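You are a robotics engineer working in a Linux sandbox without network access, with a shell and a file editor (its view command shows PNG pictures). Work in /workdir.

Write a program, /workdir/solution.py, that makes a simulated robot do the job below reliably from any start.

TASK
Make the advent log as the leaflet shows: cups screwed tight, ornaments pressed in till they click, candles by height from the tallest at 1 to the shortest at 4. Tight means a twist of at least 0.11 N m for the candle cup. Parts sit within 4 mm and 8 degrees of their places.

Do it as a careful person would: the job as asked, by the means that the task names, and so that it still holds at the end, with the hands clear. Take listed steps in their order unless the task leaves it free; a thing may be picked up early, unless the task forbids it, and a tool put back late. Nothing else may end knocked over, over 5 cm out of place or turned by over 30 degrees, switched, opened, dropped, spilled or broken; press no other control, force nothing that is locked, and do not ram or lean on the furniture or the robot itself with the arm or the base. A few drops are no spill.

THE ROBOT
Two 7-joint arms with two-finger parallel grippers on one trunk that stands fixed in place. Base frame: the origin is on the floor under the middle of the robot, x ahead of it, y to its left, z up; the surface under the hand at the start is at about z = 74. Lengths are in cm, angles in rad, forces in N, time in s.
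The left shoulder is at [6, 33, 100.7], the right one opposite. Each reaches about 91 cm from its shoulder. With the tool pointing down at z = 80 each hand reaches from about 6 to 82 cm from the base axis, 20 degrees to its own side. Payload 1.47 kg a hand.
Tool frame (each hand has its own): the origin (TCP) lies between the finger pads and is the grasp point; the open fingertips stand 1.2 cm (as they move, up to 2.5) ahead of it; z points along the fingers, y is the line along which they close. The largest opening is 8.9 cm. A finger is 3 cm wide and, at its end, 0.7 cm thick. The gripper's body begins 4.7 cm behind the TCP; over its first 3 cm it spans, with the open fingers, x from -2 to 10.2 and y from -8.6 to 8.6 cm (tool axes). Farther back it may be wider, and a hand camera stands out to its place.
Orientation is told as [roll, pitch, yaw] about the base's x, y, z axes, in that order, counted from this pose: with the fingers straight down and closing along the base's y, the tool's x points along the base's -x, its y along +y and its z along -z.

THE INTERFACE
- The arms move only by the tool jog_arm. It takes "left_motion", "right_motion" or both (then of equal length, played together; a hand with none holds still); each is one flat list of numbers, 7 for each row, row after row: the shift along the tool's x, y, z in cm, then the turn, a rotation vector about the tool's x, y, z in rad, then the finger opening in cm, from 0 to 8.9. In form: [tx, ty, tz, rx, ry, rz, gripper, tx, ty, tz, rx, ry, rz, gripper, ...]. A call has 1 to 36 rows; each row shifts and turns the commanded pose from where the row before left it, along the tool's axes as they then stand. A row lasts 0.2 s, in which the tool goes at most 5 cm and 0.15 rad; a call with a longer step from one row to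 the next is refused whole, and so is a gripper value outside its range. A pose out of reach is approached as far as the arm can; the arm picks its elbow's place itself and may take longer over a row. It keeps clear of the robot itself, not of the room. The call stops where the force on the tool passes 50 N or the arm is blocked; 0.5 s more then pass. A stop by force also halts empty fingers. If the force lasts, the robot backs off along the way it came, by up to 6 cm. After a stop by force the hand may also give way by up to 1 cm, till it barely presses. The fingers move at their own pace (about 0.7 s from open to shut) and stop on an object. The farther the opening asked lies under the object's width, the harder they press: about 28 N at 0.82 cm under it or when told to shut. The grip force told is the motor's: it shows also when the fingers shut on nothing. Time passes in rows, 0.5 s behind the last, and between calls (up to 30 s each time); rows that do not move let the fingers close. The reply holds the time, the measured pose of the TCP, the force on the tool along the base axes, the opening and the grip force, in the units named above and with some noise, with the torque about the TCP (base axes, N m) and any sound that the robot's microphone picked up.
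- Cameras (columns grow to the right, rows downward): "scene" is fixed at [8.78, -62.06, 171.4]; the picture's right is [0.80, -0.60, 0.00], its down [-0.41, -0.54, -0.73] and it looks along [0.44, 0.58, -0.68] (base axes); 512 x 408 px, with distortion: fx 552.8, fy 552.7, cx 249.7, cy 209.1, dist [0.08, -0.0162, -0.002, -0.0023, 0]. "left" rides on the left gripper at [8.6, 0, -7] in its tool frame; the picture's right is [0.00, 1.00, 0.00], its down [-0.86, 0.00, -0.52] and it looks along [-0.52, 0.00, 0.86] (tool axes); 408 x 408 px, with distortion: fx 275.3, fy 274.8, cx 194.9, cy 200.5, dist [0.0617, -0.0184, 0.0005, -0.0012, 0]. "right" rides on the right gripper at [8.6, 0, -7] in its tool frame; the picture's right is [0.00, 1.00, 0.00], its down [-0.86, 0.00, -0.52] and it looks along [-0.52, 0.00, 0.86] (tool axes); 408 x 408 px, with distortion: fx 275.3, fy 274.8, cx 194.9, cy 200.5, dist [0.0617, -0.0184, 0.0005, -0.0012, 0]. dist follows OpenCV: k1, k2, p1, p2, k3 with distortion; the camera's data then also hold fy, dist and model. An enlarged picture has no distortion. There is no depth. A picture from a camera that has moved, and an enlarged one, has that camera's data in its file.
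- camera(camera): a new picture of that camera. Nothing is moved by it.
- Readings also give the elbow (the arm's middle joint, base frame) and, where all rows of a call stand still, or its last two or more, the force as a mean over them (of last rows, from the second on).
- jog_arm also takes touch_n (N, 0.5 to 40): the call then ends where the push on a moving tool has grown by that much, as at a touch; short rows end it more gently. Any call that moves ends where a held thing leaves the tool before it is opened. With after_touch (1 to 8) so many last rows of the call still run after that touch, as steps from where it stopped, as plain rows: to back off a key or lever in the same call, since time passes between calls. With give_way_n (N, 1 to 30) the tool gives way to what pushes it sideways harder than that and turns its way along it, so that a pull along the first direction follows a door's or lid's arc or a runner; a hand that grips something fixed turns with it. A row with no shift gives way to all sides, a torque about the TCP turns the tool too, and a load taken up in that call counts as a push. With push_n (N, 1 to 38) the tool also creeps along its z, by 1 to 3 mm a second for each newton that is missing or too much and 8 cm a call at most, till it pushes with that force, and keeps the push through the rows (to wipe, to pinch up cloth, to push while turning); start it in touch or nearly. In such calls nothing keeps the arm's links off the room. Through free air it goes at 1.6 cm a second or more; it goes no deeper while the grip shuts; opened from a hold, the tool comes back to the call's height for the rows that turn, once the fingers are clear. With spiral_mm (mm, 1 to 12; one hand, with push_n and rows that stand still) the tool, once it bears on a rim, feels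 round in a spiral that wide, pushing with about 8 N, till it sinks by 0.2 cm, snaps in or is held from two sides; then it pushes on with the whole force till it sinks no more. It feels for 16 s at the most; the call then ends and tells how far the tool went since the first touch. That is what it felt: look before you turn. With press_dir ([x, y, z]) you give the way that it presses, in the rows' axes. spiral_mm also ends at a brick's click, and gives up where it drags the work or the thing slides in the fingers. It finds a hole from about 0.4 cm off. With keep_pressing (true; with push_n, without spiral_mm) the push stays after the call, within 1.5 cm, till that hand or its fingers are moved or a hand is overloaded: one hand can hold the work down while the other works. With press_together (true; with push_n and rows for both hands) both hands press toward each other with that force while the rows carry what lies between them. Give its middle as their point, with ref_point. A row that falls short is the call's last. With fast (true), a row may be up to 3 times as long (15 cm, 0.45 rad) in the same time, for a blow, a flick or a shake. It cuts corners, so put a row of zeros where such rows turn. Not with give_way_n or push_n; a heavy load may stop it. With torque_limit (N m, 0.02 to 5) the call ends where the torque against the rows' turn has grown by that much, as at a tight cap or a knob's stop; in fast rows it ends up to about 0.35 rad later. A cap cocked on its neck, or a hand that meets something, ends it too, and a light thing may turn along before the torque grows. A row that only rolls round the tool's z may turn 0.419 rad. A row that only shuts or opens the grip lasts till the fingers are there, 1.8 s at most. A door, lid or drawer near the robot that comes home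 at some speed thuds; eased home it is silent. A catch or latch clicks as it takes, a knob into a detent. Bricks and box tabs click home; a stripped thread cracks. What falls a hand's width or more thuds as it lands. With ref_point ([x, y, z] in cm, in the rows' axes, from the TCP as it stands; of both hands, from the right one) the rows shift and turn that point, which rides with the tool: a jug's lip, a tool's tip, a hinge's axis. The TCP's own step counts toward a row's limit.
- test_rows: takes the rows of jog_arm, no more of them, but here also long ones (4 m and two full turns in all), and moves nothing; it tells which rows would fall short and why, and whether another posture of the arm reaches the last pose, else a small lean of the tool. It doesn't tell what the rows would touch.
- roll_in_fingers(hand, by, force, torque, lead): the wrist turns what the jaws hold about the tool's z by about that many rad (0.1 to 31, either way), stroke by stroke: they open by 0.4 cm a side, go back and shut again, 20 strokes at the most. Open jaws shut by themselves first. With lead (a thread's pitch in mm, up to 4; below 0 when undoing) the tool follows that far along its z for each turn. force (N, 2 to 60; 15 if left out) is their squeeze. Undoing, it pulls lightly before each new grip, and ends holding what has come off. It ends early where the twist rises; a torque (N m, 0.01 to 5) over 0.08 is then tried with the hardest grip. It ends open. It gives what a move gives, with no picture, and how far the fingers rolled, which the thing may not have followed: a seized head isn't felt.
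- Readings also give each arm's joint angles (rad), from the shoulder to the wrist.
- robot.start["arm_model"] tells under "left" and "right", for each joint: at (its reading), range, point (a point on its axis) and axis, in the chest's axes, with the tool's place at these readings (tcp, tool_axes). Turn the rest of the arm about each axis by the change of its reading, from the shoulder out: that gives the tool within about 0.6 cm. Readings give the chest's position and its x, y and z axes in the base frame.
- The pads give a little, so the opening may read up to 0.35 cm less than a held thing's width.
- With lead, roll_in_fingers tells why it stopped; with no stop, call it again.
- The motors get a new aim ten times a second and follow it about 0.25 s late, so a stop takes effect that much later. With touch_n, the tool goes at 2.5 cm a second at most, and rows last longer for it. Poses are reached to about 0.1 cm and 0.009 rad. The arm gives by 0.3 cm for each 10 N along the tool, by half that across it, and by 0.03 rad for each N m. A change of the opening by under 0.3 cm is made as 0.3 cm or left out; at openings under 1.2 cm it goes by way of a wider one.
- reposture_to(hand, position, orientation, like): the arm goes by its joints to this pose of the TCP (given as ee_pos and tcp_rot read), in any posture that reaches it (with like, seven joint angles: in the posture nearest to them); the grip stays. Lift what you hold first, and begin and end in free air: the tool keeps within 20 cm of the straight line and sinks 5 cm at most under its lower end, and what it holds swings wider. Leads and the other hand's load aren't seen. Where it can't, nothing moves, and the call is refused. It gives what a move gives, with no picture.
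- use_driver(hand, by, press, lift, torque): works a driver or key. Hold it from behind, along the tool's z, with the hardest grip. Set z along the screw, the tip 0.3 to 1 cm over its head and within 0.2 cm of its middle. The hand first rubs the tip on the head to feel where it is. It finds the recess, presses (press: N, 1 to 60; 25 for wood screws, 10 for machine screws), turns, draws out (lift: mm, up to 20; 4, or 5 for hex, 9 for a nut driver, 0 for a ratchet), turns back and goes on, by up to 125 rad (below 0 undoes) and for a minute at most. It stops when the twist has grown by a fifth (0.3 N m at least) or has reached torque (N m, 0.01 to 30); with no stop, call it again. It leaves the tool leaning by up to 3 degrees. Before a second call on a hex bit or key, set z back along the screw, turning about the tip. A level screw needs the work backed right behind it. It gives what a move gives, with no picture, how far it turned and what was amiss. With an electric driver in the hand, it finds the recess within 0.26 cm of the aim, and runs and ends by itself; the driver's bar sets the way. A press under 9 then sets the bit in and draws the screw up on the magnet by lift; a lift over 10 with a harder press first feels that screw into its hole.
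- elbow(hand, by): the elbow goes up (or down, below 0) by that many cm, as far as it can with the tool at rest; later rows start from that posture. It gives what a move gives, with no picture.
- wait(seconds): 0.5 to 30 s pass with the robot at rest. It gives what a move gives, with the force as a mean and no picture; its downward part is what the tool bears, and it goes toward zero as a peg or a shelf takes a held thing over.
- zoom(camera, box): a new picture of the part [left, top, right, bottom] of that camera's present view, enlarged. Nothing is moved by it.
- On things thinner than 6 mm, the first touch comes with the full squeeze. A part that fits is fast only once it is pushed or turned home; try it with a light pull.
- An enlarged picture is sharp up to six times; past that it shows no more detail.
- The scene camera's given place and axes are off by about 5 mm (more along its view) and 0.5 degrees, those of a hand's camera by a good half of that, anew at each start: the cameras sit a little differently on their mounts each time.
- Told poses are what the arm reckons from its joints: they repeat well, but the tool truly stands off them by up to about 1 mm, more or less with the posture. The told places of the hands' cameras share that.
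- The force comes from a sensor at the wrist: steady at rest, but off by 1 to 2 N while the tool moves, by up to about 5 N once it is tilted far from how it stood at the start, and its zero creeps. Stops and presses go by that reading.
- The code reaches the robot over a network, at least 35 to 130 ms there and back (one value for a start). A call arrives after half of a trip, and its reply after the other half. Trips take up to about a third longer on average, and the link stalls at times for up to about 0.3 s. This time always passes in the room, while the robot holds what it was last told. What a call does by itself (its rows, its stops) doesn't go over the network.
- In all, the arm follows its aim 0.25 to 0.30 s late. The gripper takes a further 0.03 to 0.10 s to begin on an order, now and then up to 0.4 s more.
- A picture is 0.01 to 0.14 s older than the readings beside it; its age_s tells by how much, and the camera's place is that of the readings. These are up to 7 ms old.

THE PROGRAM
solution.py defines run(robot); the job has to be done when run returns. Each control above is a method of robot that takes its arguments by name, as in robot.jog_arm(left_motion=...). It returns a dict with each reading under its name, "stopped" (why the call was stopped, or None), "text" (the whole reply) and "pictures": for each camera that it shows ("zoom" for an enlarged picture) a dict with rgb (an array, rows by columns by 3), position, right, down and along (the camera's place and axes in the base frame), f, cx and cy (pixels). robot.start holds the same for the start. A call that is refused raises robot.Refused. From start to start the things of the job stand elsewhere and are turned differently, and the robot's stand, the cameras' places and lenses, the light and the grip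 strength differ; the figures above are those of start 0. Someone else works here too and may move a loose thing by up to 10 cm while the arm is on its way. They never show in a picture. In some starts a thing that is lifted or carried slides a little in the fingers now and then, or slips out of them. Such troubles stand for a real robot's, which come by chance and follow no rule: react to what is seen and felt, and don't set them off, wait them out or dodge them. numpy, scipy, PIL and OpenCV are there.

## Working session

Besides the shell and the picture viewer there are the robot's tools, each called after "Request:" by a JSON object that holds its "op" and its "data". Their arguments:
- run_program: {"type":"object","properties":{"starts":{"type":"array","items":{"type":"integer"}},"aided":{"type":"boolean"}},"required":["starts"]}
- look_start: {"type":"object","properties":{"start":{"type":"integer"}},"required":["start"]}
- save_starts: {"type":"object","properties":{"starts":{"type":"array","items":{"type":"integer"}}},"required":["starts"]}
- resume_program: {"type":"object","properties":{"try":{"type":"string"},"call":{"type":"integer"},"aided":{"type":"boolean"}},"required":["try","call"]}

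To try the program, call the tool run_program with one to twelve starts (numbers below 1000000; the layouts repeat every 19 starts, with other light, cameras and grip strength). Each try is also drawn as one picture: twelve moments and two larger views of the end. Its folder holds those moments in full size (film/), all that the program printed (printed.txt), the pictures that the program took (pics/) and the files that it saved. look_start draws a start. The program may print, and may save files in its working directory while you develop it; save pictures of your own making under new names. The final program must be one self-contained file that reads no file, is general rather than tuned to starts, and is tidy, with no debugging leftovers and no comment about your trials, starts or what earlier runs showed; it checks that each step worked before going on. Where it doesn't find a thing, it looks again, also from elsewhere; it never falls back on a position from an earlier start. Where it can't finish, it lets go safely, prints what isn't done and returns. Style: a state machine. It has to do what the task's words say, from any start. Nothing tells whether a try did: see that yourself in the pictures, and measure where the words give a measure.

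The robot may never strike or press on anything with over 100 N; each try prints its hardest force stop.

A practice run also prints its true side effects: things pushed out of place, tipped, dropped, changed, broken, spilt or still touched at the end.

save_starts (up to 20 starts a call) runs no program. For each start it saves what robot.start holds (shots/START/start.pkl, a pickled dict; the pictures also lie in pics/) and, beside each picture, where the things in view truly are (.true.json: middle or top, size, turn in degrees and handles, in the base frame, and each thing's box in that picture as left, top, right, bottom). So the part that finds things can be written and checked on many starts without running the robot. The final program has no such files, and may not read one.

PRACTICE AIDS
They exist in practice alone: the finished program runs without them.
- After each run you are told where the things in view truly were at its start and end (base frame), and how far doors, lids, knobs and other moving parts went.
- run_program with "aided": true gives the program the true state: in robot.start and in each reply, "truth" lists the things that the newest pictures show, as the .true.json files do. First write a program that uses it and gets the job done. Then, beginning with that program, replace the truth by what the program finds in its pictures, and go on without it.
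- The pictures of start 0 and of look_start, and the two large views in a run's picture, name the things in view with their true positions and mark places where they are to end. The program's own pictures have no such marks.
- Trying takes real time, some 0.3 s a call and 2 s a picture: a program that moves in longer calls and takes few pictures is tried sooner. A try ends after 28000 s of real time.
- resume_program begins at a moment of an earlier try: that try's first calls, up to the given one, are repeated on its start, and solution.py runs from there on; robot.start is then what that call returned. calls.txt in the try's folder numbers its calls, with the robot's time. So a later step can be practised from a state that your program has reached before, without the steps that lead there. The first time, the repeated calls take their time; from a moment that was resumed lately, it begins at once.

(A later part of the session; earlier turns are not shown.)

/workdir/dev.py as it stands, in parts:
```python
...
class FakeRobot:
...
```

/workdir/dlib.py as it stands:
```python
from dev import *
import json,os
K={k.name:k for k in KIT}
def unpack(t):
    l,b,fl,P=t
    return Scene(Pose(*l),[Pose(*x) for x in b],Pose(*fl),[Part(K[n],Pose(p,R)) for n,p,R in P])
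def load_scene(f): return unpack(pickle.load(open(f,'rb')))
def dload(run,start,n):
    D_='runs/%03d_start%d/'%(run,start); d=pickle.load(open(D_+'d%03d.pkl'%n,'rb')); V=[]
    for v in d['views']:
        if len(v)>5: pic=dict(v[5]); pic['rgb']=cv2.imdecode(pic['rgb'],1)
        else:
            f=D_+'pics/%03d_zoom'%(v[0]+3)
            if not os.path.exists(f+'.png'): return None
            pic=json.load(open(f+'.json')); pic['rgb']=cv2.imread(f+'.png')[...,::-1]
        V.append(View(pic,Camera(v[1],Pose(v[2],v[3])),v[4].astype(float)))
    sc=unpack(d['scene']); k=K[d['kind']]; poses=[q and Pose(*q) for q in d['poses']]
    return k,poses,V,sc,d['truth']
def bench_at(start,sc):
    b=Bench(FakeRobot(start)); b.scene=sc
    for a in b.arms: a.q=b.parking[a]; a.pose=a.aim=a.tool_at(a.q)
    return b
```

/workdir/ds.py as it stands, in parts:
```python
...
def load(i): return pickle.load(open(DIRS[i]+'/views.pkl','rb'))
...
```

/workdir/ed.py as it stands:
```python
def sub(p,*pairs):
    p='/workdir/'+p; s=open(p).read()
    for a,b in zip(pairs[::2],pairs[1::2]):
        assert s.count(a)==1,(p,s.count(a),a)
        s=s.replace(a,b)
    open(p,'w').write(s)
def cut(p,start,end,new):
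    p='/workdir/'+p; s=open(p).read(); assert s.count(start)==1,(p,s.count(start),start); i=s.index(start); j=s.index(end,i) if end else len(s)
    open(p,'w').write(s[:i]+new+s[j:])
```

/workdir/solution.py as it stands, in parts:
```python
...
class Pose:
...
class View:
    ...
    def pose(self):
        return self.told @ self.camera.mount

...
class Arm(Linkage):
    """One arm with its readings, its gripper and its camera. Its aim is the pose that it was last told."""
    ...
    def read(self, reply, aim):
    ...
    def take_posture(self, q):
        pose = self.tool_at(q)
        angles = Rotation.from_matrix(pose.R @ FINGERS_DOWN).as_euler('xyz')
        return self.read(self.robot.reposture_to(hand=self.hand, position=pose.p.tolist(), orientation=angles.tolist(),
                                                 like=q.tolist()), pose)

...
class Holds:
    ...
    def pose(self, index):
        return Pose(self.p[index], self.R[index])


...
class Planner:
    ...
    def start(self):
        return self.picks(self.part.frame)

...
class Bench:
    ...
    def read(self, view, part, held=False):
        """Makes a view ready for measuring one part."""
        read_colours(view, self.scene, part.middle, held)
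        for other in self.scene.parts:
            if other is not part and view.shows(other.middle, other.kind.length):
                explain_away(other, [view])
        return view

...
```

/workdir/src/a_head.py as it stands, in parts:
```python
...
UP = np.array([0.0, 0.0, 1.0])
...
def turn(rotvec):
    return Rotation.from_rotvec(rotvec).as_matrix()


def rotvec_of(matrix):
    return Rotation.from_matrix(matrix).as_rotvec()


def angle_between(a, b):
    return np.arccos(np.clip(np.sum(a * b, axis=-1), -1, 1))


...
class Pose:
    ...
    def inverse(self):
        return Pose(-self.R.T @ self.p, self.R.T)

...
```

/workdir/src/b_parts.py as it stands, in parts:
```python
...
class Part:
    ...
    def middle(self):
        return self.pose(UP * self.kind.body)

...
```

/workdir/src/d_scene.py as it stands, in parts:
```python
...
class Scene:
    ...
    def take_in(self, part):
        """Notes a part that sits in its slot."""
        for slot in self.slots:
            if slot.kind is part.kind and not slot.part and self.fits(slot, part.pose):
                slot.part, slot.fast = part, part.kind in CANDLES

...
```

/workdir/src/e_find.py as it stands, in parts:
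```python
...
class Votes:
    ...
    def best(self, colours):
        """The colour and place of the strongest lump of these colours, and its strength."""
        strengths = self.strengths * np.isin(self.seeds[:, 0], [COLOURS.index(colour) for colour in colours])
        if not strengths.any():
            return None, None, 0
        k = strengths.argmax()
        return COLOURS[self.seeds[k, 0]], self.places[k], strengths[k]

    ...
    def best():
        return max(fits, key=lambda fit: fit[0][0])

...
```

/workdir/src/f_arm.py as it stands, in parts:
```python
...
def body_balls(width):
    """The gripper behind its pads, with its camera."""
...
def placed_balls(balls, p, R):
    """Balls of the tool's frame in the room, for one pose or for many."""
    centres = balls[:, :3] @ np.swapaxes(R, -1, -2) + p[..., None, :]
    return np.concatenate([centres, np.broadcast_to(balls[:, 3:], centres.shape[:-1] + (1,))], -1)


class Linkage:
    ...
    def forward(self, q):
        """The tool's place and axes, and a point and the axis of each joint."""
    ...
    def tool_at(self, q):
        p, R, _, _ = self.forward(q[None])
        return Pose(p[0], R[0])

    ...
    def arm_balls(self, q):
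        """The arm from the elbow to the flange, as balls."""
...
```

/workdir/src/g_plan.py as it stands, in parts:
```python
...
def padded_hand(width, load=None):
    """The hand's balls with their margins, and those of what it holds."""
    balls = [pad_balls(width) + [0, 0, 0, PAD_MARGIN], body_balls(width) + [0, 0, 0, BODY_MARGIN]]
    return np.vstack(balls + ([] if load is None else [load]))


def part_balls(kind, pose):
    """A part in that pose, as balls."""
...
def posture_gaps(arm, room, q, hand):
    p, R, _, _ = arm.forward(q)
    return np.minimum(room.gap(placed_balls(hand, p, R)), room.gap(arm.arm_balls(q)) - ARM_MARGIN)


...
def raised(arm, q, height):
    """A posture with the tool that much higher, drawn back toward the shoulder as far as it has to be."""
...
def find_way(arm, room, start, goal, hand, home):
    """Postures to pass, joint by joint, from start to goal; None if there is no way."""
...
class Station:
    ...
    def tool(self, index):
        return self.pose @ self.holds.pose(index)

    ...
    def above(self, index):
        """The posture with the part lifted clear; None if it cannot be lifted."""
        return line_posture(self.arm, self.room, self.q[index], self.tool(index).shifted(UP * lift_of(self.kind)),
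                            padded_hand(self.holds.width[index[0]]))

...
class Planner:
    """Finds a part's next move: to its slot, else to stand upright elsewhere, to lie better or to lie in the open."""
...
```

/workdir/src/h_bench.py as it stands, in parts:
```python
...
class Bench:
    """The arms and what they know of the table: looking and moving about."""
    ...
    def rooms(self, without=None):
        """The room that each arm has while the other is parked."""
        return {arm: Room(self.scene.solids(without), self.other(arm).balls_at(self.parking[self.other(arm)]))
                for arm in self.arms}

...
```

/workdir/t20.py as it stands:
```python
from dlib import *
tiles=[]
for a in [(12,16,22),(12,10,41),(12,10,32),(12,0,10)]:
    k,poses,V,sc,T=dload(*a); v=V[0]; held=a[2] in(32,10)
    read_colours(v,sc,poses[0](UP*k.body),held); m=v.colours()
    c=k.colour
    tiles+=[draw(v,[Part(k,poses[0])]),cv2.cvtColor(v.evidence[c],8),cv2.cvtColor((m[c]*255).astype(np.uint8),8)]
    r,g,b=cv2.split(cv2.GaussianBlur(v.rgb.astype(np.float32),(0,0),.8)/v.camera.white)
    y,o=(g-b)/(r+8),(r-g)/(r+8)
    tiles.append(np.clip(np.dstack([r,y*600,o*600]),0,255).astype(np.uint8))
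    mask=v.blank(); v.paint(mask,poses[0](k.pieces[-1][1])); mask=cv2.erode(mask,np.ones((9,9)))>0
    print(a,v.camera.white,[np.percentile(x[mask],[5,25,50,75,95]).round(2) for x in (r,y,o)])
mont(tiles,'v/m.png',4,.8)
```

View /workdir/v/m.png

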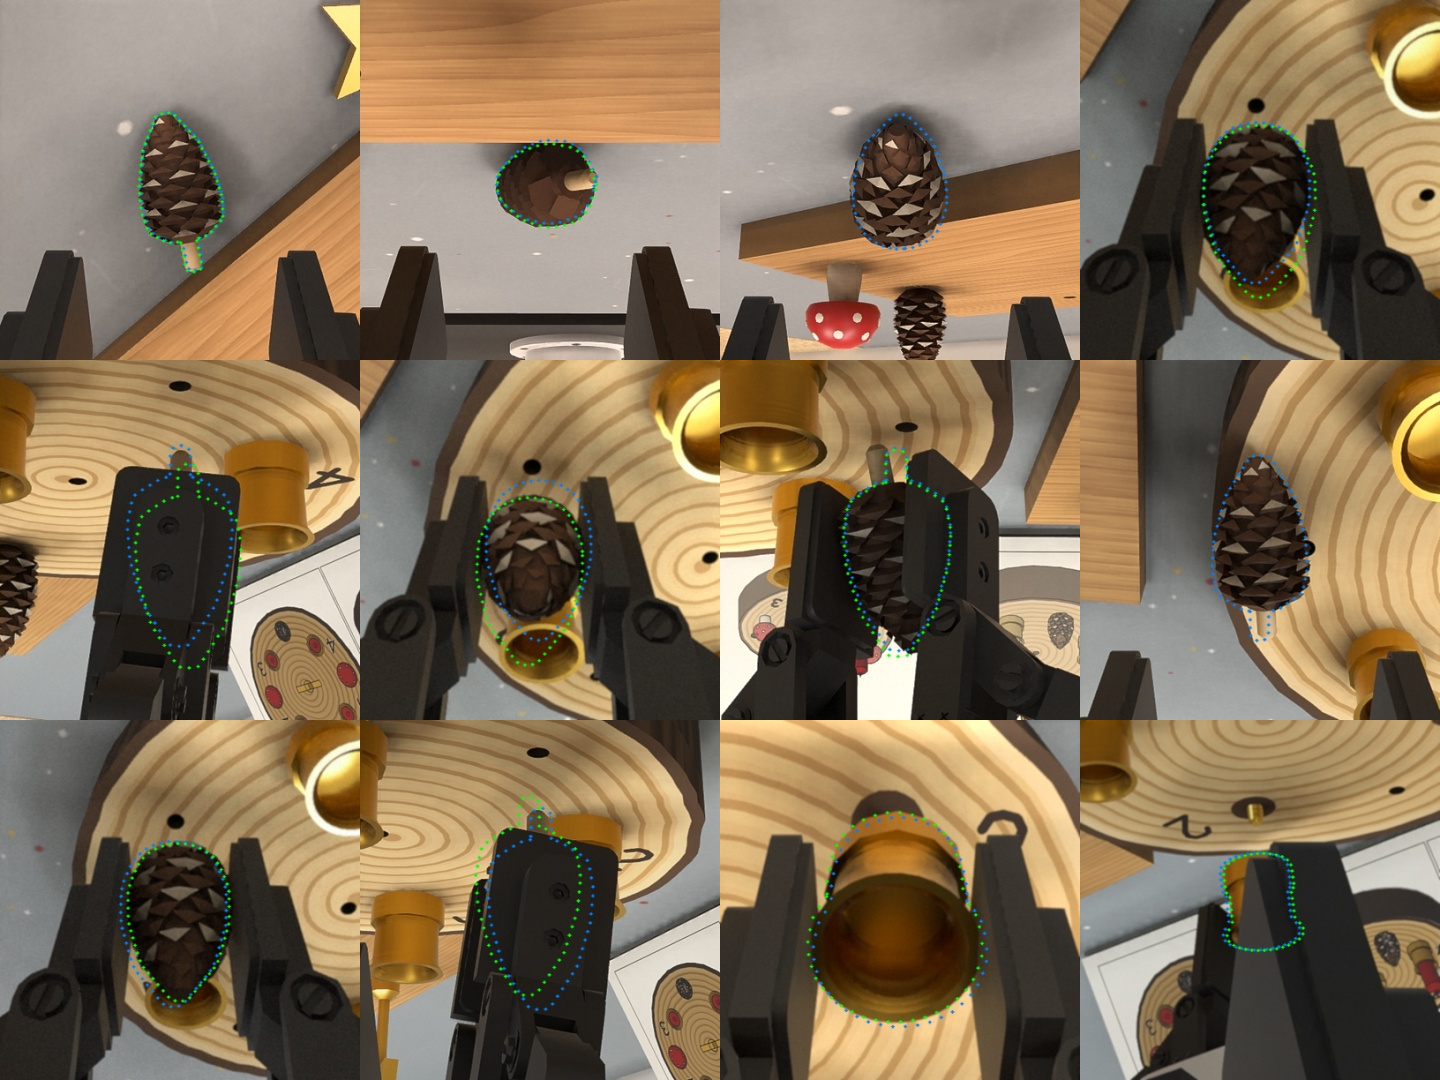

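```bash
cd /workdir && ls runs/012_start16/pics | grep png | tr '\n' ' ' | sed 's/_zoom.png//g' | cut -c1-700; echo; grep zoom runs/012_start16/calls.txt | cut -d' ' -f1 | tr '\n' ' ' | cut -c1-700
```

```text
000_left.png 000_right.png 000_scene.png 005 006 007 008 009 011 012 013 014 015 018 019 020 021 022 026 027 028 029 030 032 033 034 035 036 039 040 041 042 043 045 048 052 054 057 059 063 065 070 079 080 081 082 089 094 136 144 145 146 147 154 158 196 204 205 206 207 214 217 260 271 273 277 285 286 287 288 294 298 345 347 351 355 356 357 358 359 361 362 363 364 365 367 368 369 370 371 376 377 378 379 380 382 383 384 385 386 388 389 390 391 392 394 396 399 401 405 407 411 414 415 416 417 418 420 421 422 423 424 426 427 428 429 430 435 436 437 438 439 441 442 443 444 445 447 448 449 450 451 453 455 458 460 464 466 470 473 474 475 476 477 479 480 481 482 483 485 486 487 488 489 493 494 495 496

3 4 5 6 7 9 10 11 12 13 15 16 17 18 19 22 23 24 25 26 28 29 30 31 32 34 35 36 37 38 40 42 45 47 49 51 54 56 59 66 67 68 69 75 79 113 120 121 122 123 129 133 166 173 174 175 176 182 185 224 234 236 240 247 248 249 250 256 259 303 305 309 313 314 315 316 317 319 320 321 322 323 325 326 327 328 329 333 334 335 336 337 339 340 341 342 343 345 346 347 348 349 351 353 356 358 361 363 367 370 371 372 373 374 376 377 378 379 380 382 383 384 385 386 390 391 392 393 394 396 397 398 399 400 402 403 404 405 406 408 410 413 415 418 420 424 427 428 429 430 431 433 434 435 436 437 439 440 441 442 443 447 448 449 450 451 453 454 455 456 457 459 460 461 462 463 465 467 470 472 475 477 480 483 484 485 486 487
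```

```bash
cd /workdir && python3 - <<'E'
from ed import *
sub('dlib.py',"""            f=D_+'pics/%03d_zoom'%(v[0]+3)
""","""            Z=[int(l.split()[0]) for l in open(D_+'calls.txt') if 'zoom' in l]; F=sorted(glob.glob(D_+'pics/*_zoom.png'),key=lambda f:int(os.path.basename(f).split('_')[0]))
            f=F[Z.index(v[0])][:-4] if v[0] in Z and Z.index(v[0])<len(F) else ''
""")
E
python3 t20.py
```

```text
(12, 16, 22) [1.049 0.994 0.957] [array([ 30.75,  49.39,  67.23,  87.21, 159.36]), array([0.09, 0.13, 0.15, 0.16, 0.18]), array([0.07, 0.19, 0.25, 0.27, 0.31])]
(12, 10, 41) [0.998 1.01  0.992] [array([ 19.9 ,  32.71,  48.59,  60.32, 113.29]), array([0.11, 0.14, 0.16, 0.18, 0.19]), array([0.15, 0.23, 0.28, 0.31, 0.34])]
(12, 10, 32) [0.975 1.012 1.012] [array([14.75, 24.77, 36.79, 48.12, 94.15]), array([0.12, 0.15, 0.17, 0.18, 0.21]), array([0.13, 0.21, 0.28, 0.3 , 0.33])]
(12, 0, 10) [0.994 1.008 0.998] [array([ 42.72,  54.73,  66.53,  86.75, 120.09]), array([0.27, 0.38, 0.44, 0.46, 0.48]), array([0.25, 0.32, 0.41, 0.46, 0.55])]
```

View /workdir/v/m.png

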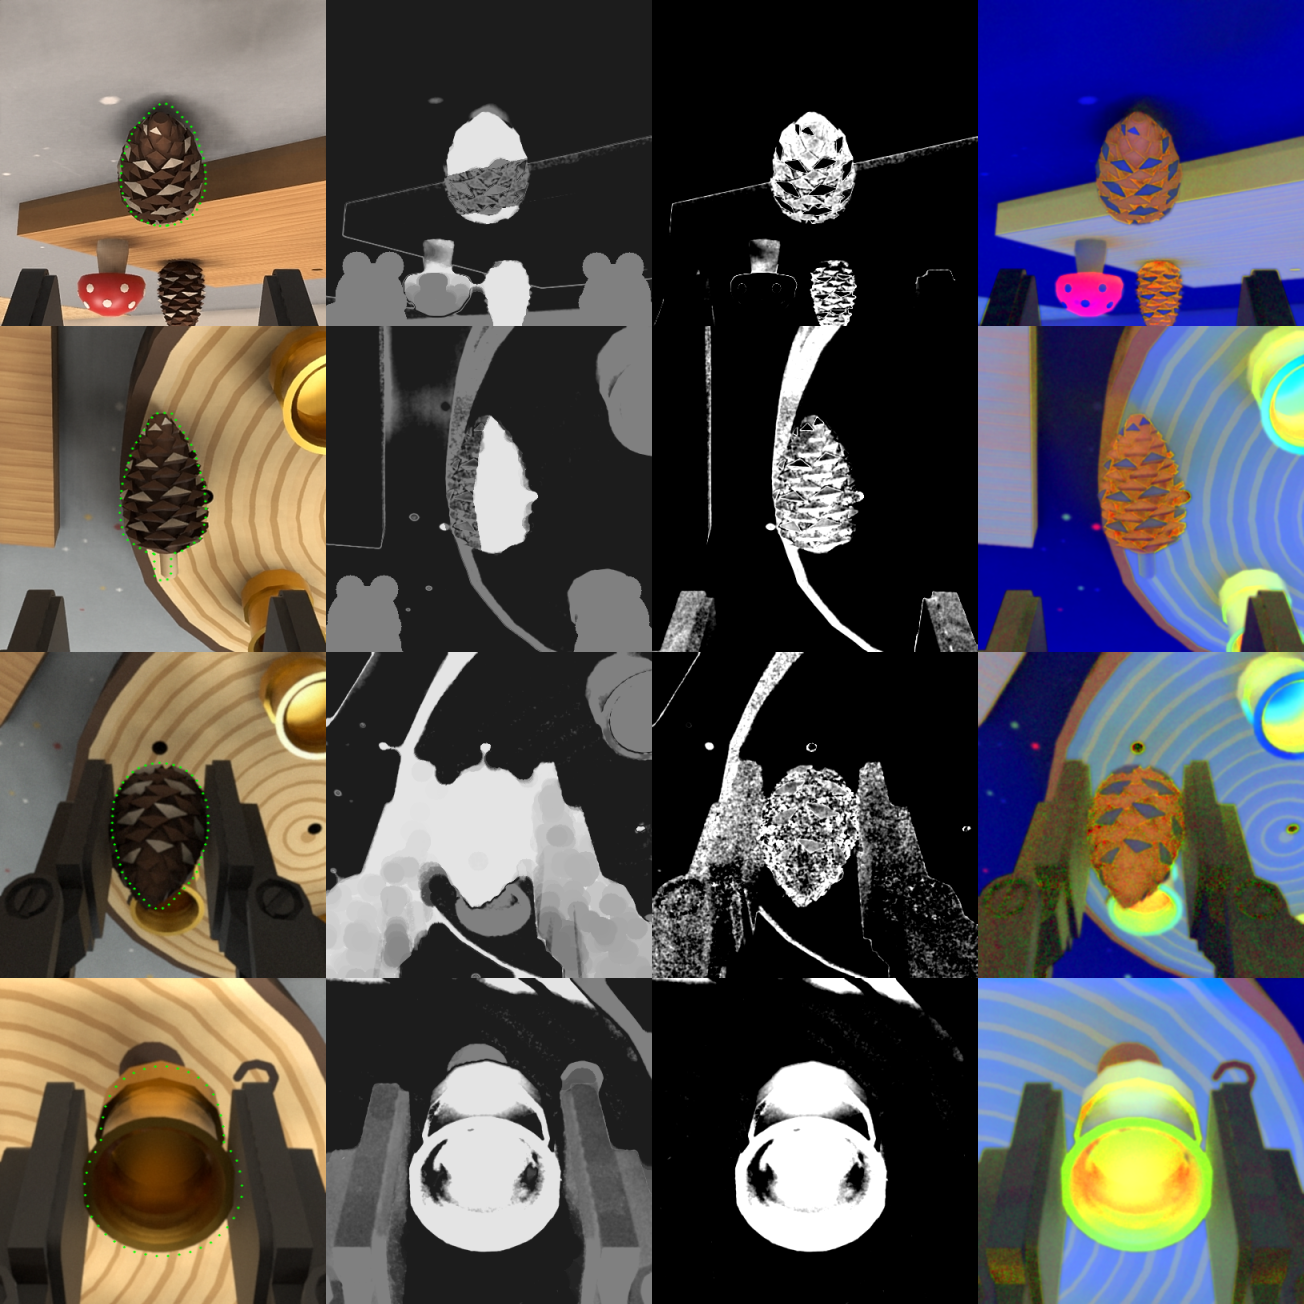

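```bash
cd /workdir && ls runs/012_start4/scene* runs/012_start10/scene* | tr '\n' ' '; cat > t21.py <<'E'
from dlib import *
def test(start,f,name):
    sc=load_scene(f); b=bench_at(start,sc)
    for p in sc.parts: sc.take_in(p)
    parts=[p for p in sc.loose_parts if p.kind.name==name]
    for part in parts:
        t=Planner(sc,b.rooms(part),part).best(0)
        if not t: continue
        arm=t.pick.arm; held=t.pick.tool(t.take).inverse()@part.frame; room=b.rooms(part)[arm]
        hand=padded_hand(t.pick.holds.width[t.take[0]],part_balls(part.kind,held))
        a,g=t.pick.above(t.take),t.place.above(t.put)
        print(part.middle,arm.hand,a,g,posture_gaps(arm,room,np.array([a,g]),hand),posture_gaps(arm,room,np.array([a,g]),hand[:-4]))
        for q in (a,g):
            for h in (3,6,10):
                r=raised(arm,q,h)
                print('  ',h,r if r is None else (arm.tool_at(r).p,posture_gaps(arm,room,np.linspace(q,r,6),hand)))
        print(find_way(arm,room,a,g,hand,b.parking[arm]))
import glob
test(4,sorted(glob.glob('runs/012_start4/scene_05*'))[-1],'toadstool')
test(10,sorted(glob.glob('runs/012_start10/scene_06*'))[0],'cone')
E
python3 t21.py
```

```text
runs/012_start10/scene_0078.pkl runs/012_start10/scene_0094.pkl runs/012_start10/scene_0128.pkl runs/012_start10/scene_0188.pkl runs/012_start10/scene_0229.pkl runs/012_start10/scene_0292.pkl runs/012_start10/scene_0347.pkl runs/012_start10/scene_0410.pkl runs/012_start10/scene_0436.pkl runs/012_start10/scene_0466.pkl runs/012_start10/scene_0631.pkl runs/012_start10/scene_0692.pkl runs/012_start10/scene_0705.pkl runs/012_start10/scene_0733.pkl runs/012_start10/scene_0753.pkl runs/012_start10/scene_0876.pkl runs/012_start10/scene_0883.pkl runs/012_start10/scene_0926.pkl runs/012_start10/scene_0933.pkl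 runs/012_start10/scene_0976.pkl runs/012_start10/scene_0982.pkl runs/012_start4/scene_0039.pkl runs/012_start4/scene_0054.pkl runs/012_start4/scene_0089.pkl runs/012_start4/scene_0161.pkl runs/012_start4/scene_0199.pkl runs/012_start4/scene_0274.pkl runs/012_start4/scene_0305.pkl runs/012_start4/scene_0365.pkl runs/012_start4/scene_0394.pkl runs/012_start4/scene_0423.pkl runs/012_start4/scene_0489.pkl runs/012_start4/scene_0518.pkl runs/012_start4/scene_0536.pkl runs/012_start4/scene_0564.pkl runs/012_start4/scene_0591.pkl runs/012_start4/scene_0654.pkl runs/012_start4/scene_0666.pkl runs/012_start4/scene_0728.pkl runs/012_start4/scene_0741.pkl runs/012_start4/scene_0804.pkl runs/012_start4/scene_0816.pkl runs/012_start4/scene_0877.pkl runs/012_start4/scene_0889.pkl runs/012_start4/scene_0952.pkl runs/012_start4/scene_0965.pkl [ 65.815 -14.962  78.2  ] right [ 0.292  0.691  0.     1.517  0.     0.933 -0.286] [ 0.66   0.611  0.     1.546  0.     0.984 -0.168] [1.15  1.437] [1.15  1.437]
   3 (array([ 65.815, -14.962,  84.093]), array([1.15 , 1.749, 2.069, 2.426, 2.84 , 3.   ], dtype=float32))
   6 (array([ 65.815, -14.962,  87.093]), array([1.15 , 2.041, 2.792, 3.   , 3.   , 3.   ], dtype=float32))
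   10 (array([ 65.815, -14.962,  91.093]), array([1.15 , 2.455, 3.   , 3.   , 3.   , 3.   ], dtype=float32))
   3 (array([54.6  ,  4.768, 87.493]), array([1.437, 1.788, 2.242, 2.75 , 3.   , 3.   ], dtype=float32))
   6 (array([54.6  ,  4.768, 90.493]), array([1.437, 2.241, 3.   , 3.   , 3.   , 3.   ], dtype=float32))
   10 (array([54.6  ,  4.768, 94.493]), array([1.437, 2.92 , 3.   , 3.   , 3.   , 3.   ], dtype=float32))
None
[59.008 -9.979 75.358] right [0.377 0.947 0.    1.083 0.073 1.524 0.162] [ 1.029  1.197  0.     1.06  -1.52   1.439  2.25 ] [1.727 1.072] [1.727 1.072]
   3 (array([59.336, -9.914, 82.732]), array([1.727, 1.809, 2.005, 2.184, 2.301, 2.555], dtype=float32))
   6 (array([59.336, -9.914, 85.732]), array([1.727, 1.982, 2.255, 2.857, 3.   , 3.   ], dtype=float32))
   10 (array([59.336, -9.914, 89.732]), array([1.727, 2.106, 3.   , 3.   , 3.   , 3.   ], dtype=float32))
   3 (array([61.253, 13.339, 86.044]), array([ 1.072,  0.828,  0.613,  0.381, -0.101, -0.571], dtype=float32))
   6 (array([61.253, 13.339, 89.044]), array([ 1.072,  0.607, -0.097, -1.028, -1.9  , -2.688], dtype=float32))
   10 (array([61.253, 13.339, 93.044]), array([ 1.072,  0.231, -1.324, -2.712, -3.79 , -4.316], dtype=float32))
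None
[ 65.371 -28.558  77.5  ] right [ 0.074  0.596  0.     1.678 -0.     0.867 -2.497] [ 0.477  0.744  0.     1.325 -0.     1.073 -2.455] [1.15  1.571] [1.15  1.571]
   3 (array([ 65.371, -28.558,  84.05 ]), array([1.15 , 1.748, 2.348, 2.902, 3.   , 3.   ], dtype=float32))
   6 (array([ 65.371, -28.558,  87.05 ]), array([1.15 , 2.342, 3.   , 3.   , 3.   , 3.   ], dtype=float32))
   10 (array([ 65.371, -28.558,  91.05 ]), array([1.15, 3.  , 3.  , 3.  , 3.  , 3.  ], dtype=float32))
   3 (array([63.836, -3.101, 87.45 ]), array([1.571, 1.871, 2.291, 2.78 , 3.   , 3.   ], dtype=float32))
   6 (array([63.836, -3.101, 90.45 ]), array([1.571, 2.264, 3.   , 3.   , 3.   , 3.   ], dtype=float32))
   10 (array([63.836, -3.101, 94.45 ]), array([1.571, 2.863, 3.   , 3.   , 3.   , 3.   ], dtype=float32))
[[ 0.191  0.744  0.     1.325 -0.     1.073 -2.455]
 [ 0.477  0.744  0.     1.325 -0.     1.073 -2.455]]
```

```bash
cd /workdir && cat > t22.py <<'E'
from dlib import *
sc=load_scene('runs/012_start1/scene_0072.pkl'); b=bench_at(1,sc)
part=min(sc.parts,key=lambda p:np.linalg.norm(p.middle[:2]-[48,13]))
t=Planner(sc,b.rooms(part),part).best(0)
arm=t.pick.arm; held=t.pick.tool(t.take).inverse()@part.frame; room=b.rooms(part)[arm]
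hand=padded_hand(2.84,part_balls(part.kind,held))
a,g=t.pick.above(t.take),t.place.above(t.put)
W=find_way(arm,room,a,g,hand,b.parking[arm]); print(a); print(W)
for u,v in zip([a,*W],W):
    print('leg')
    for q in np.linspace(u,v,7):
        T=arm.tool_at(q); B=arm.arm_balls(q[None])[0]; H=placed_balls(body_balls(2.84),T.p,T.R)
        own=np.vstack([B[[0,3,4,5,8]],[[6,33,z,7] for z in (78,86,94,101)]])
        d=cdist(H[:,:3],own[:,:3])-H[:,3:]-own[:,3]
        print(T.p,T.axis,posture_gaps(arm,room,q[None],hand),d.min(0).round(1))
E
python3 t22.py
```

```text
[ 0.604  0.634  0.     2.8    0.272 -1.292  0.092]
[[ 0.72  -0.16   0.     2.932  0.585 -0.687 -0.237]
 [ 0.427  0.893  0.     1.079  0.447  1.522  0.849]]
leg
[45.415 14.228 79.48 ] [ 0.811 -0.246 -0.53 ] [1.933] [22.   2.5  7.3 12.9 17.5 20.1 18.4 18.8 20.8]
[46.295 14.123 82.294] [ 0.821 -0.226 -0.524] [3.] [23.1  3.5  8.4 14.  18.1 21.9 19.6 19.3 20.7]
[46.797 14.111 85.047] [ 0.827 -0.212 -0.52 ] [3.] [24.1  4.5  9.5 15.1 18.6 23.5 20.6 19.6 20.4]
[46.936 14.155 87.678] [ 0.829 -0.206 -0.519] [3.] [25.1  5.5 10.5 16.2 19.  24.8 21.5 19.8 20. ]
[46.733 14.218 90.144] [ 0.827 -0.209 -0.522] [3.] [26.1  6.4 11.6 17.3 19.3 26.  22.2 19.9 19.6]
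[46.216 14.256 92.416] [ 0.821 -0.222 -0.526] [3.] [27.   7.3 12.5 18.3 19.7 27.  22.7 19.9 19. ]
[45.415 14.228 94.48 ] [ 0.811 -0.246 -0.53 ] [3.] [27.9  8.1 13.5 19.3 19.9 27.8 23.1 19.8 18.4]
leg
[45.415 14.228 94.48 ] [ 0.811 -0.246 -0.53 ] [3.] [27.9  8.1 13.5 19.3 19.9 27.8 23.1 19.8 18.4]
[50.288  7.978 91.263] [ 0.644 -0.298 -0.705] [3.] [30.9 10.8 16.5 22.5 26.3 35.1 31.3 28.7 27.7]
[53.859  2.656 88.621] [ 0.439 -0.347 -0.829] [3.] [33.  12.7 18.8 25.  31.8 41.6 38.9 36.8 36. ]
[56.177 -1.248 86.674] [ 0.212 -0.376 -0.902] [3.] [34.1 13.9 20.2 26.5 36.2 47.1 45.2 43.7 43.1]
[57.319 -3.351 85.452] [-0.022 -0.374 -0.927] [2.201] [34.  14.3 20.7 27.  39.4 50.7 49.4 48.6 48.6]
[57.376 -3.444 84.945] [-0.25  -0.337 -0.908] [1.676] [32.8 13.9 20.2 26.5 40.9 51.2 50.4 50.7 51.4]
[56.444 -1.517 85.14 ] [-0.459 -0.265 -0.848] [2.025] [30.2 12.7 18.7 24.9 39.6 50.4 49.4 49.5 50.5]
```

```bash
cd /workdir && sed -n '64,70p' runs/012_start1/calls.txt; python3 - <<'E'
import pickle
m=pickle.load(open('/workdir/shots/1/start.pkl','rb'))
open('/workdir/x1.py','w').write('''
def run(robot):
    np.set_printoptions(precision=3,suppress=True,linewidth=200)
    s=robot.start; print(list(s)); print(s['left_joint angles'],s['right_joint angles'])
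    st=dict(s); st.update(%r)
    st['pictures']={'left':None,'right':None}
    class R_: start=st
    arm=Arm(R_,'left'); arm.robot=robot
    g=np.array([0.427,0.893,0.,1.079,0.447,1.522,0.849]); a=arm.q.copy()
    def go(q,tag):
        try: arm.take_posture(q); print(tag,'ok',arm.q,arm.q-q,arm.pose.p); return True
        except robot.Refused as e: print(tag,'refused',e); return False
    for k in (1,.9,.8,.6,.4,.2):
        if go(a+(g-a)*k,'to %%.1f'%%k): break
    go(g,'rest'); go(a,'back')
    up=raised(arm,g,5); go(up,'up5'); go(g,'down')
'''%{k:m[k] for k in ('arm_model','chest axes','chest position')})
E
cat src/*.py x1.py > solution.py
```

```text
64 84.9 s jog_arm
65 86.5 s jog_arm
66 88.3 s reposture_to
67 90.0 s jog_arm
68 91.8 s reposture_to
69 94.8 s jog_arm
70 95.9 s jog_arm
```

Request:
{"op": "resume_program", "data": {"try": "012_start1", "call": 66}}

```text
start 1: the program ran to its end; ended at 92 s after 10 calls; force stops 0; side effects: advent cup2 is still touched; picture: runs/013_start1/film.png
truly, at the start (base frame, cm): log slice middle [59.8, -7.0, 76.6], turned -90.0 degrees; tallest candle middle [69.2, 16.5, 80.6], turned 74.0 degrees; tall candle middle [67.5, 10.8, 79.4], turned 74.0 degrees; short candle middle [70.9, 22.3, 78.1], turned 74.0 degrees; shortest candle middle [63.0, 18.4, 76.9], turned 74.0 degrees; candle cup middle [61.8, 23.4, 77.0], turned -88.0 degrees; candle cup middle [47.9, 13.6, 75.4], turned -107.0 degrees; candle cup middle [71.1, -24.2, 75.4], turned -100.0 degrees; candle cup middle [68.6, -37.6, 77.0], turned 124.0 degrees; frosted cone middle [52.5, -20.2, 75.5], turned -41.0 degrees; frosted cone middle [59.0, -38.1, 77.2], turned -83.0 degrees; wooden toadstool middle [57.5, -26.2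, 76.8], turned -83.0 degrees; wooden toadstool middle [52.5, -38.9, 76.8], turned -83.0 degrees; star pick middle [64.7, -31.4, 79.9], turned -83.0 degrees; candle board middle [63.0, 18.4, 74.8], turned -106.0 degrees; pick board middle [58.3, -32.2, 74.8], turned -83.0 degrees
truly, at the end (base frame, cm): log slice middle [59.8, -7.0, 76.6], turned -90.0 degrees; tallest candle middle [69.2, 16.5, 80.6], turned 74.0 degrees; tall candle middle [67.5, 10.8, 79.4], turned 74.0 degrees; short candle middle [70.9, 22.3, 78.1], turned 74.0 degrees; shortest candle middle [63.0, 18.4, 76.9], turned 74.0 degrees; candle cup middle [61.8, 23.4, 77.0], turned -88.0 degrees; candle cup middle [47.8, 13.5, 92.8], turned -106.0 degrees; candle cup middle [71.1, -24.2, 75.4], turned -100.0 degrees; candle cup middle [68.6, -37.6, 77.0], turned 124.0 degrees; frosted cone middle [52.5, -20.2, 75.5], turned -41.0 degrees; frosted cone middle [59.0, -38.1, 77.2], turned -83.0 degrees; wooden toadstool middle [57.5, -26.2, 76.8], turned -83.0 degrees; wooden toadstool middle [52.5, -38.9, 76.8], turned -83.0 degrees; star pick middle [64.7, -31.4, 79.9], turned -83.0 degrees; candle board middle [63.0, 18.4, 74.8], turned -106.0 degrees; pick board middle [58.3, -32.2, 74.8], turned -83.0 degrees
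['stopped', 'text', 'time', 'left_ee_pos', 'left_tcp_rot', 'left_wrist_force', 'left_ft_torque', 'left_width', 'left_grasp_force', 'left_joint angles', 'left_elbow', 'right_ee_pos', 'right_tcp_rot', 'right_wrist_force', 'right_ft_torque', 'right_width', 'right_grasp_force', 'right_joint angles', 'right_elbow', 'chest position', 'chest axes', 'pictures', 'arm_model']
[0.716, -0.159, -0.002, 2.937, 0.569, -0.691, -0.223] [0.187, -0.895, 0.005, 2.618, 0.264, 1.082, 2.461]
to 1.0 refused it found no way there; nothing moved
to 0.9 refused it found no way there; nothing moved
to 0.8 refused it found no way there; nothing moved
to 0.6 refused it found no way there; nothing moved
to 0.4 refused it found no way there; nothing moved
to 0.2 ok [ 0.693  0.054 -0.033  2.567  0.543 -0.255 -0.003] [ 0.035  0.003 -0.031  0.002 -0.002 -0.007  0.006] [51.09  6.98 90.58]
rest refused it found no way there; nothing moved
back ok [ 0.707 -0.159  0.002  2.941  0.553 -0.695 -0.209] [-0.009  0.     0.004  0.004 -0.016 -0.004  0.014] [45.35 14.31 94.42]
up5 refused it found no way there; nothing moved
down refused it found no way there; nothing moved
```

```bash
cd /workdir && cat > x1.py <<'E'

def run(robot):
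    np.set_printoptions(precision=3,suppress=True,linewidth=200)
    st=dict(robot.start); st['pictures']={'left':None,'right':None}
    class R_: start=st
    arm=Arm(R_,'left'); arm.robot=robot; a=arm.q.copy()
    right=Arm(R_,'right'); right.robot=robot
    g=np.array([0.427,0.893,0.,1.079,0.447,1.522,0.849])
    def go(q,tag,arm=arm):
        try: arm.take_posture(np.array(q,float)); print(tag,'ok',arm.q-q,arm.pose.p); return True
        except robot.Refused as e: print(tag,'refused',arm.tool_at(np.array(q,float)).p); return False
    def both(q,tag):
        if go(q,tag): go(a,'  back')
    for j6 in (-0.25,0.25,0.8):
        q=a.copy(); q[5]=j6; q[3]=2.5; both(q,'j6 %.2f'%j6)
    both([0.191,-0.894,0,2.617,0.258,1.082,2.464],'park')
    both([0.191,-0.894,0,2.617,0.258,1.082,0.0],'park0')
    q=a+(g-a)*.4; q[0]=0.2; both(q,'k.4 J1 .2')
    q=a+(g-a)*.4; q[1]-=0.3; both(q,'k.4 higher')
    go([-0.6,-0.894,0,2.617,0.258,1.082,2.464],'right away',right)
    both(a+(g-a)*.4,'k.4'); both(g,'g')
E
cat src/*.py x1.py > solution.py
```

```text
(no output)
```

Request:
{"op": "resume_program", "data": {"try": "012_start1", "call": 66}}

```text
start 1: the program ran to its end; ended at 112 s after 15 calls; force stops 0; side effects: advent cup2 is still touched; picture: runs/014_start1/film.png
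truly, at the start (base frame, cm): log slice middle [59.8, -7.0, 76.6], turned -90.0 degrees; tallest candle middle [69.2, 16.5, 80.6], turned 74.0 degrees; tall candle middle [67.5, 10.8, 79.4], turned 74.0 degrees; short candle middle [70.9, 22.3, 78.1], turned 74.0 degrees; shortest candle middle [63.0, 18.4, 76.9], turned 74.0 degrees; candle cup middle [61.8, 23.4, 77.0], turned -88.0 degrees; candle cup middle [47.9, 13.6, 75.4], turned -107.0 degrees; candle cup middle [71.1, -24.2, 75.4], turned -100.0 degrees; candle cup middle [68.6, -37.6, 77.0], turned 124.0 degrees; frosted cone middle [52.5, -20.2, 75.5], turned -41.0 degrees; frosted cone middle [59.0, -38.1, 77.2], turned -83.0 degrees; wooden toadstool middle [57.5, -26.2, 76.8], turned -83.0 degrees; wooden toadstool middle [52.5, -38.9, 76.8], turned -83.0 degrees; star pick middle [64.7, -31.4, 79.9], turned -83.0 degrees; candle board middle [63.0, 18.4, 74.8], turned -106.0 degrees; pick board middle [58.3, -32.2, 74.8], turned -83.0 degrees
truly, at the end (base frame, cm): log slice middle [59.8, -7.0, 76.6], turned -90.0 degrees; tallest candle middle [69.2, 16.5, 80.6], turned 74.0 degrees; tall candle middle [67.5, 10.8, 79.4], turned 74.0 degrees; short candle middle [70.9, 22.3, 78.1], turned 74.0 degrees; shortest candle middle [63.0, 18.4, 76.9], turned 74.0 degrees; candle cup middle [61.8, 23.4, 77.0], turned -88.0 degrees; candle cup middle [47.8, 13.6, 92.6], turned -113.0 degrees; candle cup middle [71.1, -24.2, 75.4], turned -100.0 degrees; candle cup middle [68.6, -37.6, 77.0], turned 124.0 degrees; frosted cone middle [52.5, -20.2, 75.5], turned -41.0 degrees; frosted cone middle [59.0, -38.1, 77.2], turned -83.0 degrees; wooden toadstool middle [57.5, -26.2, 76.8], turned -83.0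 degrees; wooden toadstool middle [52.5, -38.9, 76.8], turned -83.0 degrees; star pick middle [64.7, -31.4, 79.9], turned -83.0 degrees; candle board middle [63.0, 18.4, 74.8], turned -106.0 degrees; pick board middle [58.3, -32.2, 74.8], turned -83.0 degrees
j6 -0.25 ok [-0.025  0.002  0.026 -0.002  0.009  0.002 -0.007] [ 51.79   2.96 104.97]
  back ok [-0.014  0.004  0.014  0.002 -0.004 -0.005  0.01 ] [45.33 14.31 94.39]
j6 0.25 ok [ 0.014 -0.002 -0.01   0.005 -0.014 -0.009  0.015] [44.06  0.88 94.97]
  back ok [ 0.015  0.007 -0.012 -0.001  0.007 -0.009 -0.004] [45.39 14.26 94.36]
j6 0.80 ok [-0.002  0.     0.004 -0.002 -0.002  0.001  0.001] [31.48  2.03 88.96]
  back ok [-0.011 -0.002  0.002  0.004 -0.019  0.     0.014] [45.37 14.35 94.39]
park refused [ 35.453  22.567 105.414]
park0 ok [ 0.003  0.    -0.002 -0.001 -0.003  0.     0.002] [ 35.46  22.59 105.43]
  back ok [-0.007  0.002  0.011 -0.003  0.01   0.002 -0.006] [45.37 14.26 94.34]
k.4 J1 .2 refused [63.542 22.774 87.651]
k.4 higher ok [-0.014  0.003  0.011 -0.004  0.004  0.001  0.   ] [ 56.11   0.44 105.45]
  back ok [-0.016  0.     0.009  0.004 -0.016 -0.002  0.007] [45.36 14.33 94.4 ]
right away ok [-0.018  0.004  0.009 -0.002  0.014  0.005 -0.019] [ 34.11 -46.69 105.37]
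k.4 refused [55.009  1.156 87.651]
g refused [56.474 -1.495 85.155]
```

```bash
cd /workdir && python3 - <<'E'
s=open('x1.py').read(); i=s.index("    for j6 in")
open('x1.py','w').write(s[:i]+'''    for j7 in (0.8,1.6,2.0,-2.4): both([0.191,-0.894,0,2.617,0.258,1.082,j7],'park j7 %.1f'%j7)
    go([-0.6,-0.894,0,2.617,0.258,1.082,2.464],'right away',right)
    k4=a+(g-a)*.4
    for j1 in (1.0,): q=k4.copy(); q[0]=j1; both(q,'k.4 J1 %.1f'%j1)
    for d in (0.03,0.06,0.1,0.2): q=k4.copy(); q[1]-=d; both(q,'k.4 J2 -%.2f'%d)
    q=k4.copy(); q[1]-=0.3
    if go(q,'high'): go(k4,' then k4'); go(raised(arm,g,5),' then g+5'); go(g,' then g')
    T=Pose(np.array([40,-45,73.]),right.pose.R); q,ok=right.inverse(T.p[None],T.R[None],right.q); go(q[0],'into table',right)
''')
E
cat src/*.py x1.py > solution.py
```

```text
(no output)
```

Request:
{"op": "resume_program", "data": {"try": "012_start1", "call": 66}}

```text
start 1: the program ran to its end; ended at 113 s after 17 calls; force stops 1, the hardest at 58 N; side effects: advent cup2 is still touched; picture: runs/015_start1/film.png
truly, at the start (base frame, cm): log slice middle [59.8, -7.0, 76.6], turned -90.0 degrees; tallest candle middle [69.2, 16.5, 80.6], turned 74.0 degrees; tall candle middle [67.5, 10.8, 79.4], turned 74.0 degrees; short candle middle [70.9, 22.3, 78.1], turned 74.0 degrees; shortest candle middle [63.0, 18.4, 76.9], turned 74.0 degrees; candle cup middle [61.8, 23.4, 77.0], turned -88.0 degrees; candle cup middle [47.9, 13.6, 75.4], turned -107.0 degrees; candle cup middle [71.1, -24.2, 75.4], turned -100.0 degrees; candle cup middle [68.6, -37.6, 77.0], turned 124.0 degrees; frosted cone middle [52.5, -20.2, 75.5], turned -41.0 degrees; frosted cone middle [59.0, -38.1, 77.2], turned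 -83.0 degrees; wooden toadstool middle [57.5, -26.2, 76.8], turned -83.0 degrees; wooden toadstool middle [52.5, -38.9, 76.8], turned -83.0 degrees; star pick middle [64.7, -31.4, 79.9], turned -83.0 degrees; candle board middle [63.0, 18.4, 74.8], turned -106.0 degrees; pick board middle [58.3, -32.2, 74.8], turned -83.0 degrees
truly, at the end (base frame, cm): log slice middle [59.8, -7.0, 76.6], turned -90.0 degrees; tallest candle middle [69.2, 16.5, 80.6], turned 74.0 degrees; tall candle middle [67.5, 10.8, 79.4], turned 74.0 degrees; short candle middle [70.9, 22.3, 78.1], turned 74.0 degrees; shortest candle middle [63.0, 18.4, 76.9], turned 74.0 degrees; candle cup middle [61.8, 23.4, 77.0], turned -88.0 degrees; candle cup middle [55.1, -2.2, 82.6], turned -105.0 degrees; candle cup middle [71.1, -24.2, 75.4], turned -100.0 degrees; candle cup middle [68.6, -37.6, 77.0], turned 124.0 degrees; frosted cone middle [52.5, -20.2, 75.5], turned -41.0 degrees; frosted cone middle [59.0, -38.1, 77.2], turned -83.0 degrees; wooden toadstool middle [57.5, -26.2, 76.8], turned -83.0 degrees; wooden toadstool middle [52.5, -38.9, 76.8], turned -83.0 degrees; star pick middle [64.7, -31.4, 79.9], turned -83.0 degrees; candle board middle [63.0, 18.4, 74.8], turned -106.0 degrees; pick board middle [58.3, -32.2, 74.8], turned -83.0 degrees
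park j7 0.8 ok [-0.006  0.     0.003 -0.001  0.007  0.002 -0.004] [ 35.45  22.57 105.46]
  back ok [ 0.001  0.002  0.    -0.001  0.002 -0.002 -0.004] [45.34 14.26 94.43]
park j7 1.6 refused [ 35.455  22.567 105.415]
park j7 2.0 refused [ 35.454  22.567 105.415]
park j7 -2.4 ok [ 0.038  0.002 -0.028 -0.002 -0.029 -0.005  0.026] [ 35.47  22.57 105.45]
  back ok [ 0.031  0.002 -0.031  0.002 -0.002 -0.007 -0.004] [45.33 14.33 94.36]
right away ok [-0.02   0.002  0.01  -0.002  0.018  0.004 -0.015] [ 34.14 -46.65 105.44]
k.4 J1 1.0 refused [ 38.763 -15.401  87.651]
k.4 J2 -0.03 refused [55.31   0.949 89.409]
k.4 J2 -0.06 refused [55.568  0.773 91.177]
k.4 J2 -0.10 refused [55.843  0.584 93.548]
k.4 J2 -0.20 refused [56.187  0.349 99.517]
high ok [ 0.021  0.001 -0.022  0.    -0.021 -0.     0.021] [ 56.08   0.44 105.51]
 then k4 ok [-0.014  0.002  0.015  0.     0.014 -0.007 -0.012] [55.05  1.11 87.62]
 then g+5 ok [ 0.009  0.002 -0.019 -0.004  0.014  0.006 -0.001] [56.49 -1.44 90.14]
 then g ok [ 0.011  0.002 -0.017 -0.004  0.012  0.005 -0.001] [56.46 -1.53 85.12]
into table ok [-0.031 -0.218  0.077 -0.039  0.413  0.405 -0.233] [ 38.04 -51.12  75.84]
```

```bash
cd /workdir && cat > t23.py <<'E'
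from dlib import *
b=Bench(FakeRobot(1)); arm=b.arms[0]
a=np.array([0.716,-0.159,-0.002,2.937,0.569,-0.691,-0.223]); g=np.array([0.427,0.893,0.,1.079,0.447,1.522,0.849])
k4=a+(g-a)*.4; P=lambda j:np.array([0.191,-0.894,0,2.617,0.258,1.082,j])
def m(q,**k):
    q=q.copy()
    for n,v in k.items(): q[int(n[1])-1]=v
    return q
tests=[('k.2',a,a+(g-a)*.2,1),('k.4',a,k4,0),('g',a,g,0),('k.2-g',a+(g-a)*.2,g,0)]+[('j6 %.2f'%j,a,m(a,j6=j,j4=2.5),1) for j in(-.25,.25,.8)]+[('park%.1f'%j,a,P(j),ok) for j,ok in((0,1),(.8,1),(1.6,0),(2,0),(2.46,0),(-2.4,1))]+[('k4-%.2f'%d,a,m(k4,j2=k4[1]-d),ok) for d,ok in((.1,0),(.2,0),(.3,1))]+[('hi-k4',m(k4,j2=k4[1]-.3),k4,1),('k4-g',k4,raised(arm,g,5),1)]
T0=arm.tool_at(a); up0=T0.R.T@UP
for n,u,v,ok in tests:
    Q=np.linspace(u,v,21); p,R,pts,ax=arm.forward(Q); t=np.linspace(0,1,21)
    S=turn(np.outer(t,rotvec_of(R[-1]@R[0].T)))@R[0]
    dev=np.linalg.norm(rotvec_of(R@S.transpose(0,2,1)),axis=1).max()
    up=R.transpose(0,2,1)@UP; ch=np.degrees(angle_between(up,up[0]))
    print('%-9s %d dev %.2f upchange max %.0f end %.0f  rot %.0f swing %.1f sink %.1f len %.0f axisz %.2f..%.2f'%(n,ok,dev,ch.max(),ch[-1],np.degrees(np.linalg.norm(rotvec_of(R[-1]@R[0].T))),np.linalg.norm(p-np.linspace(p[0],p[-1],21),axis=1).max(),min(p[0,2],p[-1,2])-p[:,2].min(),np.linalg.norm(p[0]-p[-1]),R[:,2,2].min(),R[:,2,2].max()), up[-1])
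print(up0)
E
python3 t23.py
```

```text
k.2       1 dev 0.01 upchange max 22 end 22  rot 23 swing 0.3 sink 0.0 len 10 axisz -0.73..-0.53 [ 0.63   0.254 -0.733]
k.4       0 dev 0.03 upchange max 43 end 43  rot 44 swing 1.3 sink 0.0 len 18 axisz -0.87..-0.53 [ 0.318  0.388 -0.865]
g         0 dev 0.25 upchange max 90 end 90  rot 99 swing 9.7 sink 0.3 len 21 axisz -0.93..-0.53 [-0.53   0.001 -0.848]
k.2-g     0 dev 0.16 upchange max 73 end 73  rot 78 swing 6.6 sink 0.3 len 11 axisz -0.93..-0.73 [-0.53   0.001 -0.848]
j6 -0.25  1 dev 0.01 upchange max 12 end 12  rot 14 swing 1.0 sink 0.0 len 17 axisz -0.53..-0.53 [ 0.825  0.21  -0.525]
j6 0.25   1 dev 0.03 upchange max 32 end 32  rot 35 swing 2.0 sink 1.1 len 13 axisz -0.82..-0.53 [ 0.489  0.286 -0.824]
j6 0.80   1 dev 0.04 upchange max 60 end 60  rot 65 swing 4.9 sink 1.4 len 19 axisz -0.93..-0.53 [ 0.009  0.395 -0.919]
park0.0   1 dev 0.11 upchange max 41 end 41  rot 41 swing 5.7 sink 0.0 len 17 axisz -0.91..-0.53 [ 0.315  0.252 -0.915]
park0.8   1 dev 0.18 upchange max 59 end 59  rot 72 swing 5.7 sink 0.0 len 17 axisz -0.91..-0.53 [ 0.038  0.402 -0.915]
park1.6   0 dev 0.25 upchange max 75 end 75  rot 112 swing 5.7 sink 0.0 len 17 axisz -0.91..-0.53 [-0.261  0.307 -0.915]
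park2.0   0 dev 0.29 upchange max 80 end 80  rot 134 swing 5.7 sink 0.0 len 17 axisz -0.91..-0.53 [-0.36   0.181 -0.915]
park2.5   0 dev 0.35 upchange max 85 end 82  rot 158 swing 5.7 sink 0.0 len 17 axisz -0.91..-0.53 [-0.404  0.003 -0.915]
park-2.4  1 dev 0.13 upchange max 65 end 65  rot 125 swing 5.7 sink 0.0 len 17 axisz -0.91..-0.53 [-0.062 -0.399 -0.915]
k4-0.10   0 dev 0.03 upchange max 41 end 41  rot 41 swing 1.4 sink 0.4 len 17 axisz -0.81..-0.53 [ 0.384  0.439 -0.812]
k4-0.20   0 dev 0.03 upchange max 39 end 39  rot 39 swing 1.7 sink 0.0 len 18 axisz -0.75..-0.53 [ 0.447  0.487 -0.75 ]
k4-0.30   1 dev 0.04 upchange max 38 end 38  rot 38 swing 2.1 sink 0.0 len 21 axisz -0.68..-0.53 [ 0.506  0.529 -0.681]
hi-k4     1 dev 0.00 upchange max 17 end 17  rot 17 swing 0.7 sink 0.0 len 18 axisz -0.87..-0.68 [ 0.318  0.388 -0.865]
k4-g      1 dev 0.11 upchange max 56 end 56  rot 58 swing 4.4 sink 0.4 len 4 axisz -0.92..-0.85 [-0.53   0.001 -0.848]
[ 0.848  0.004 -0.529]
```

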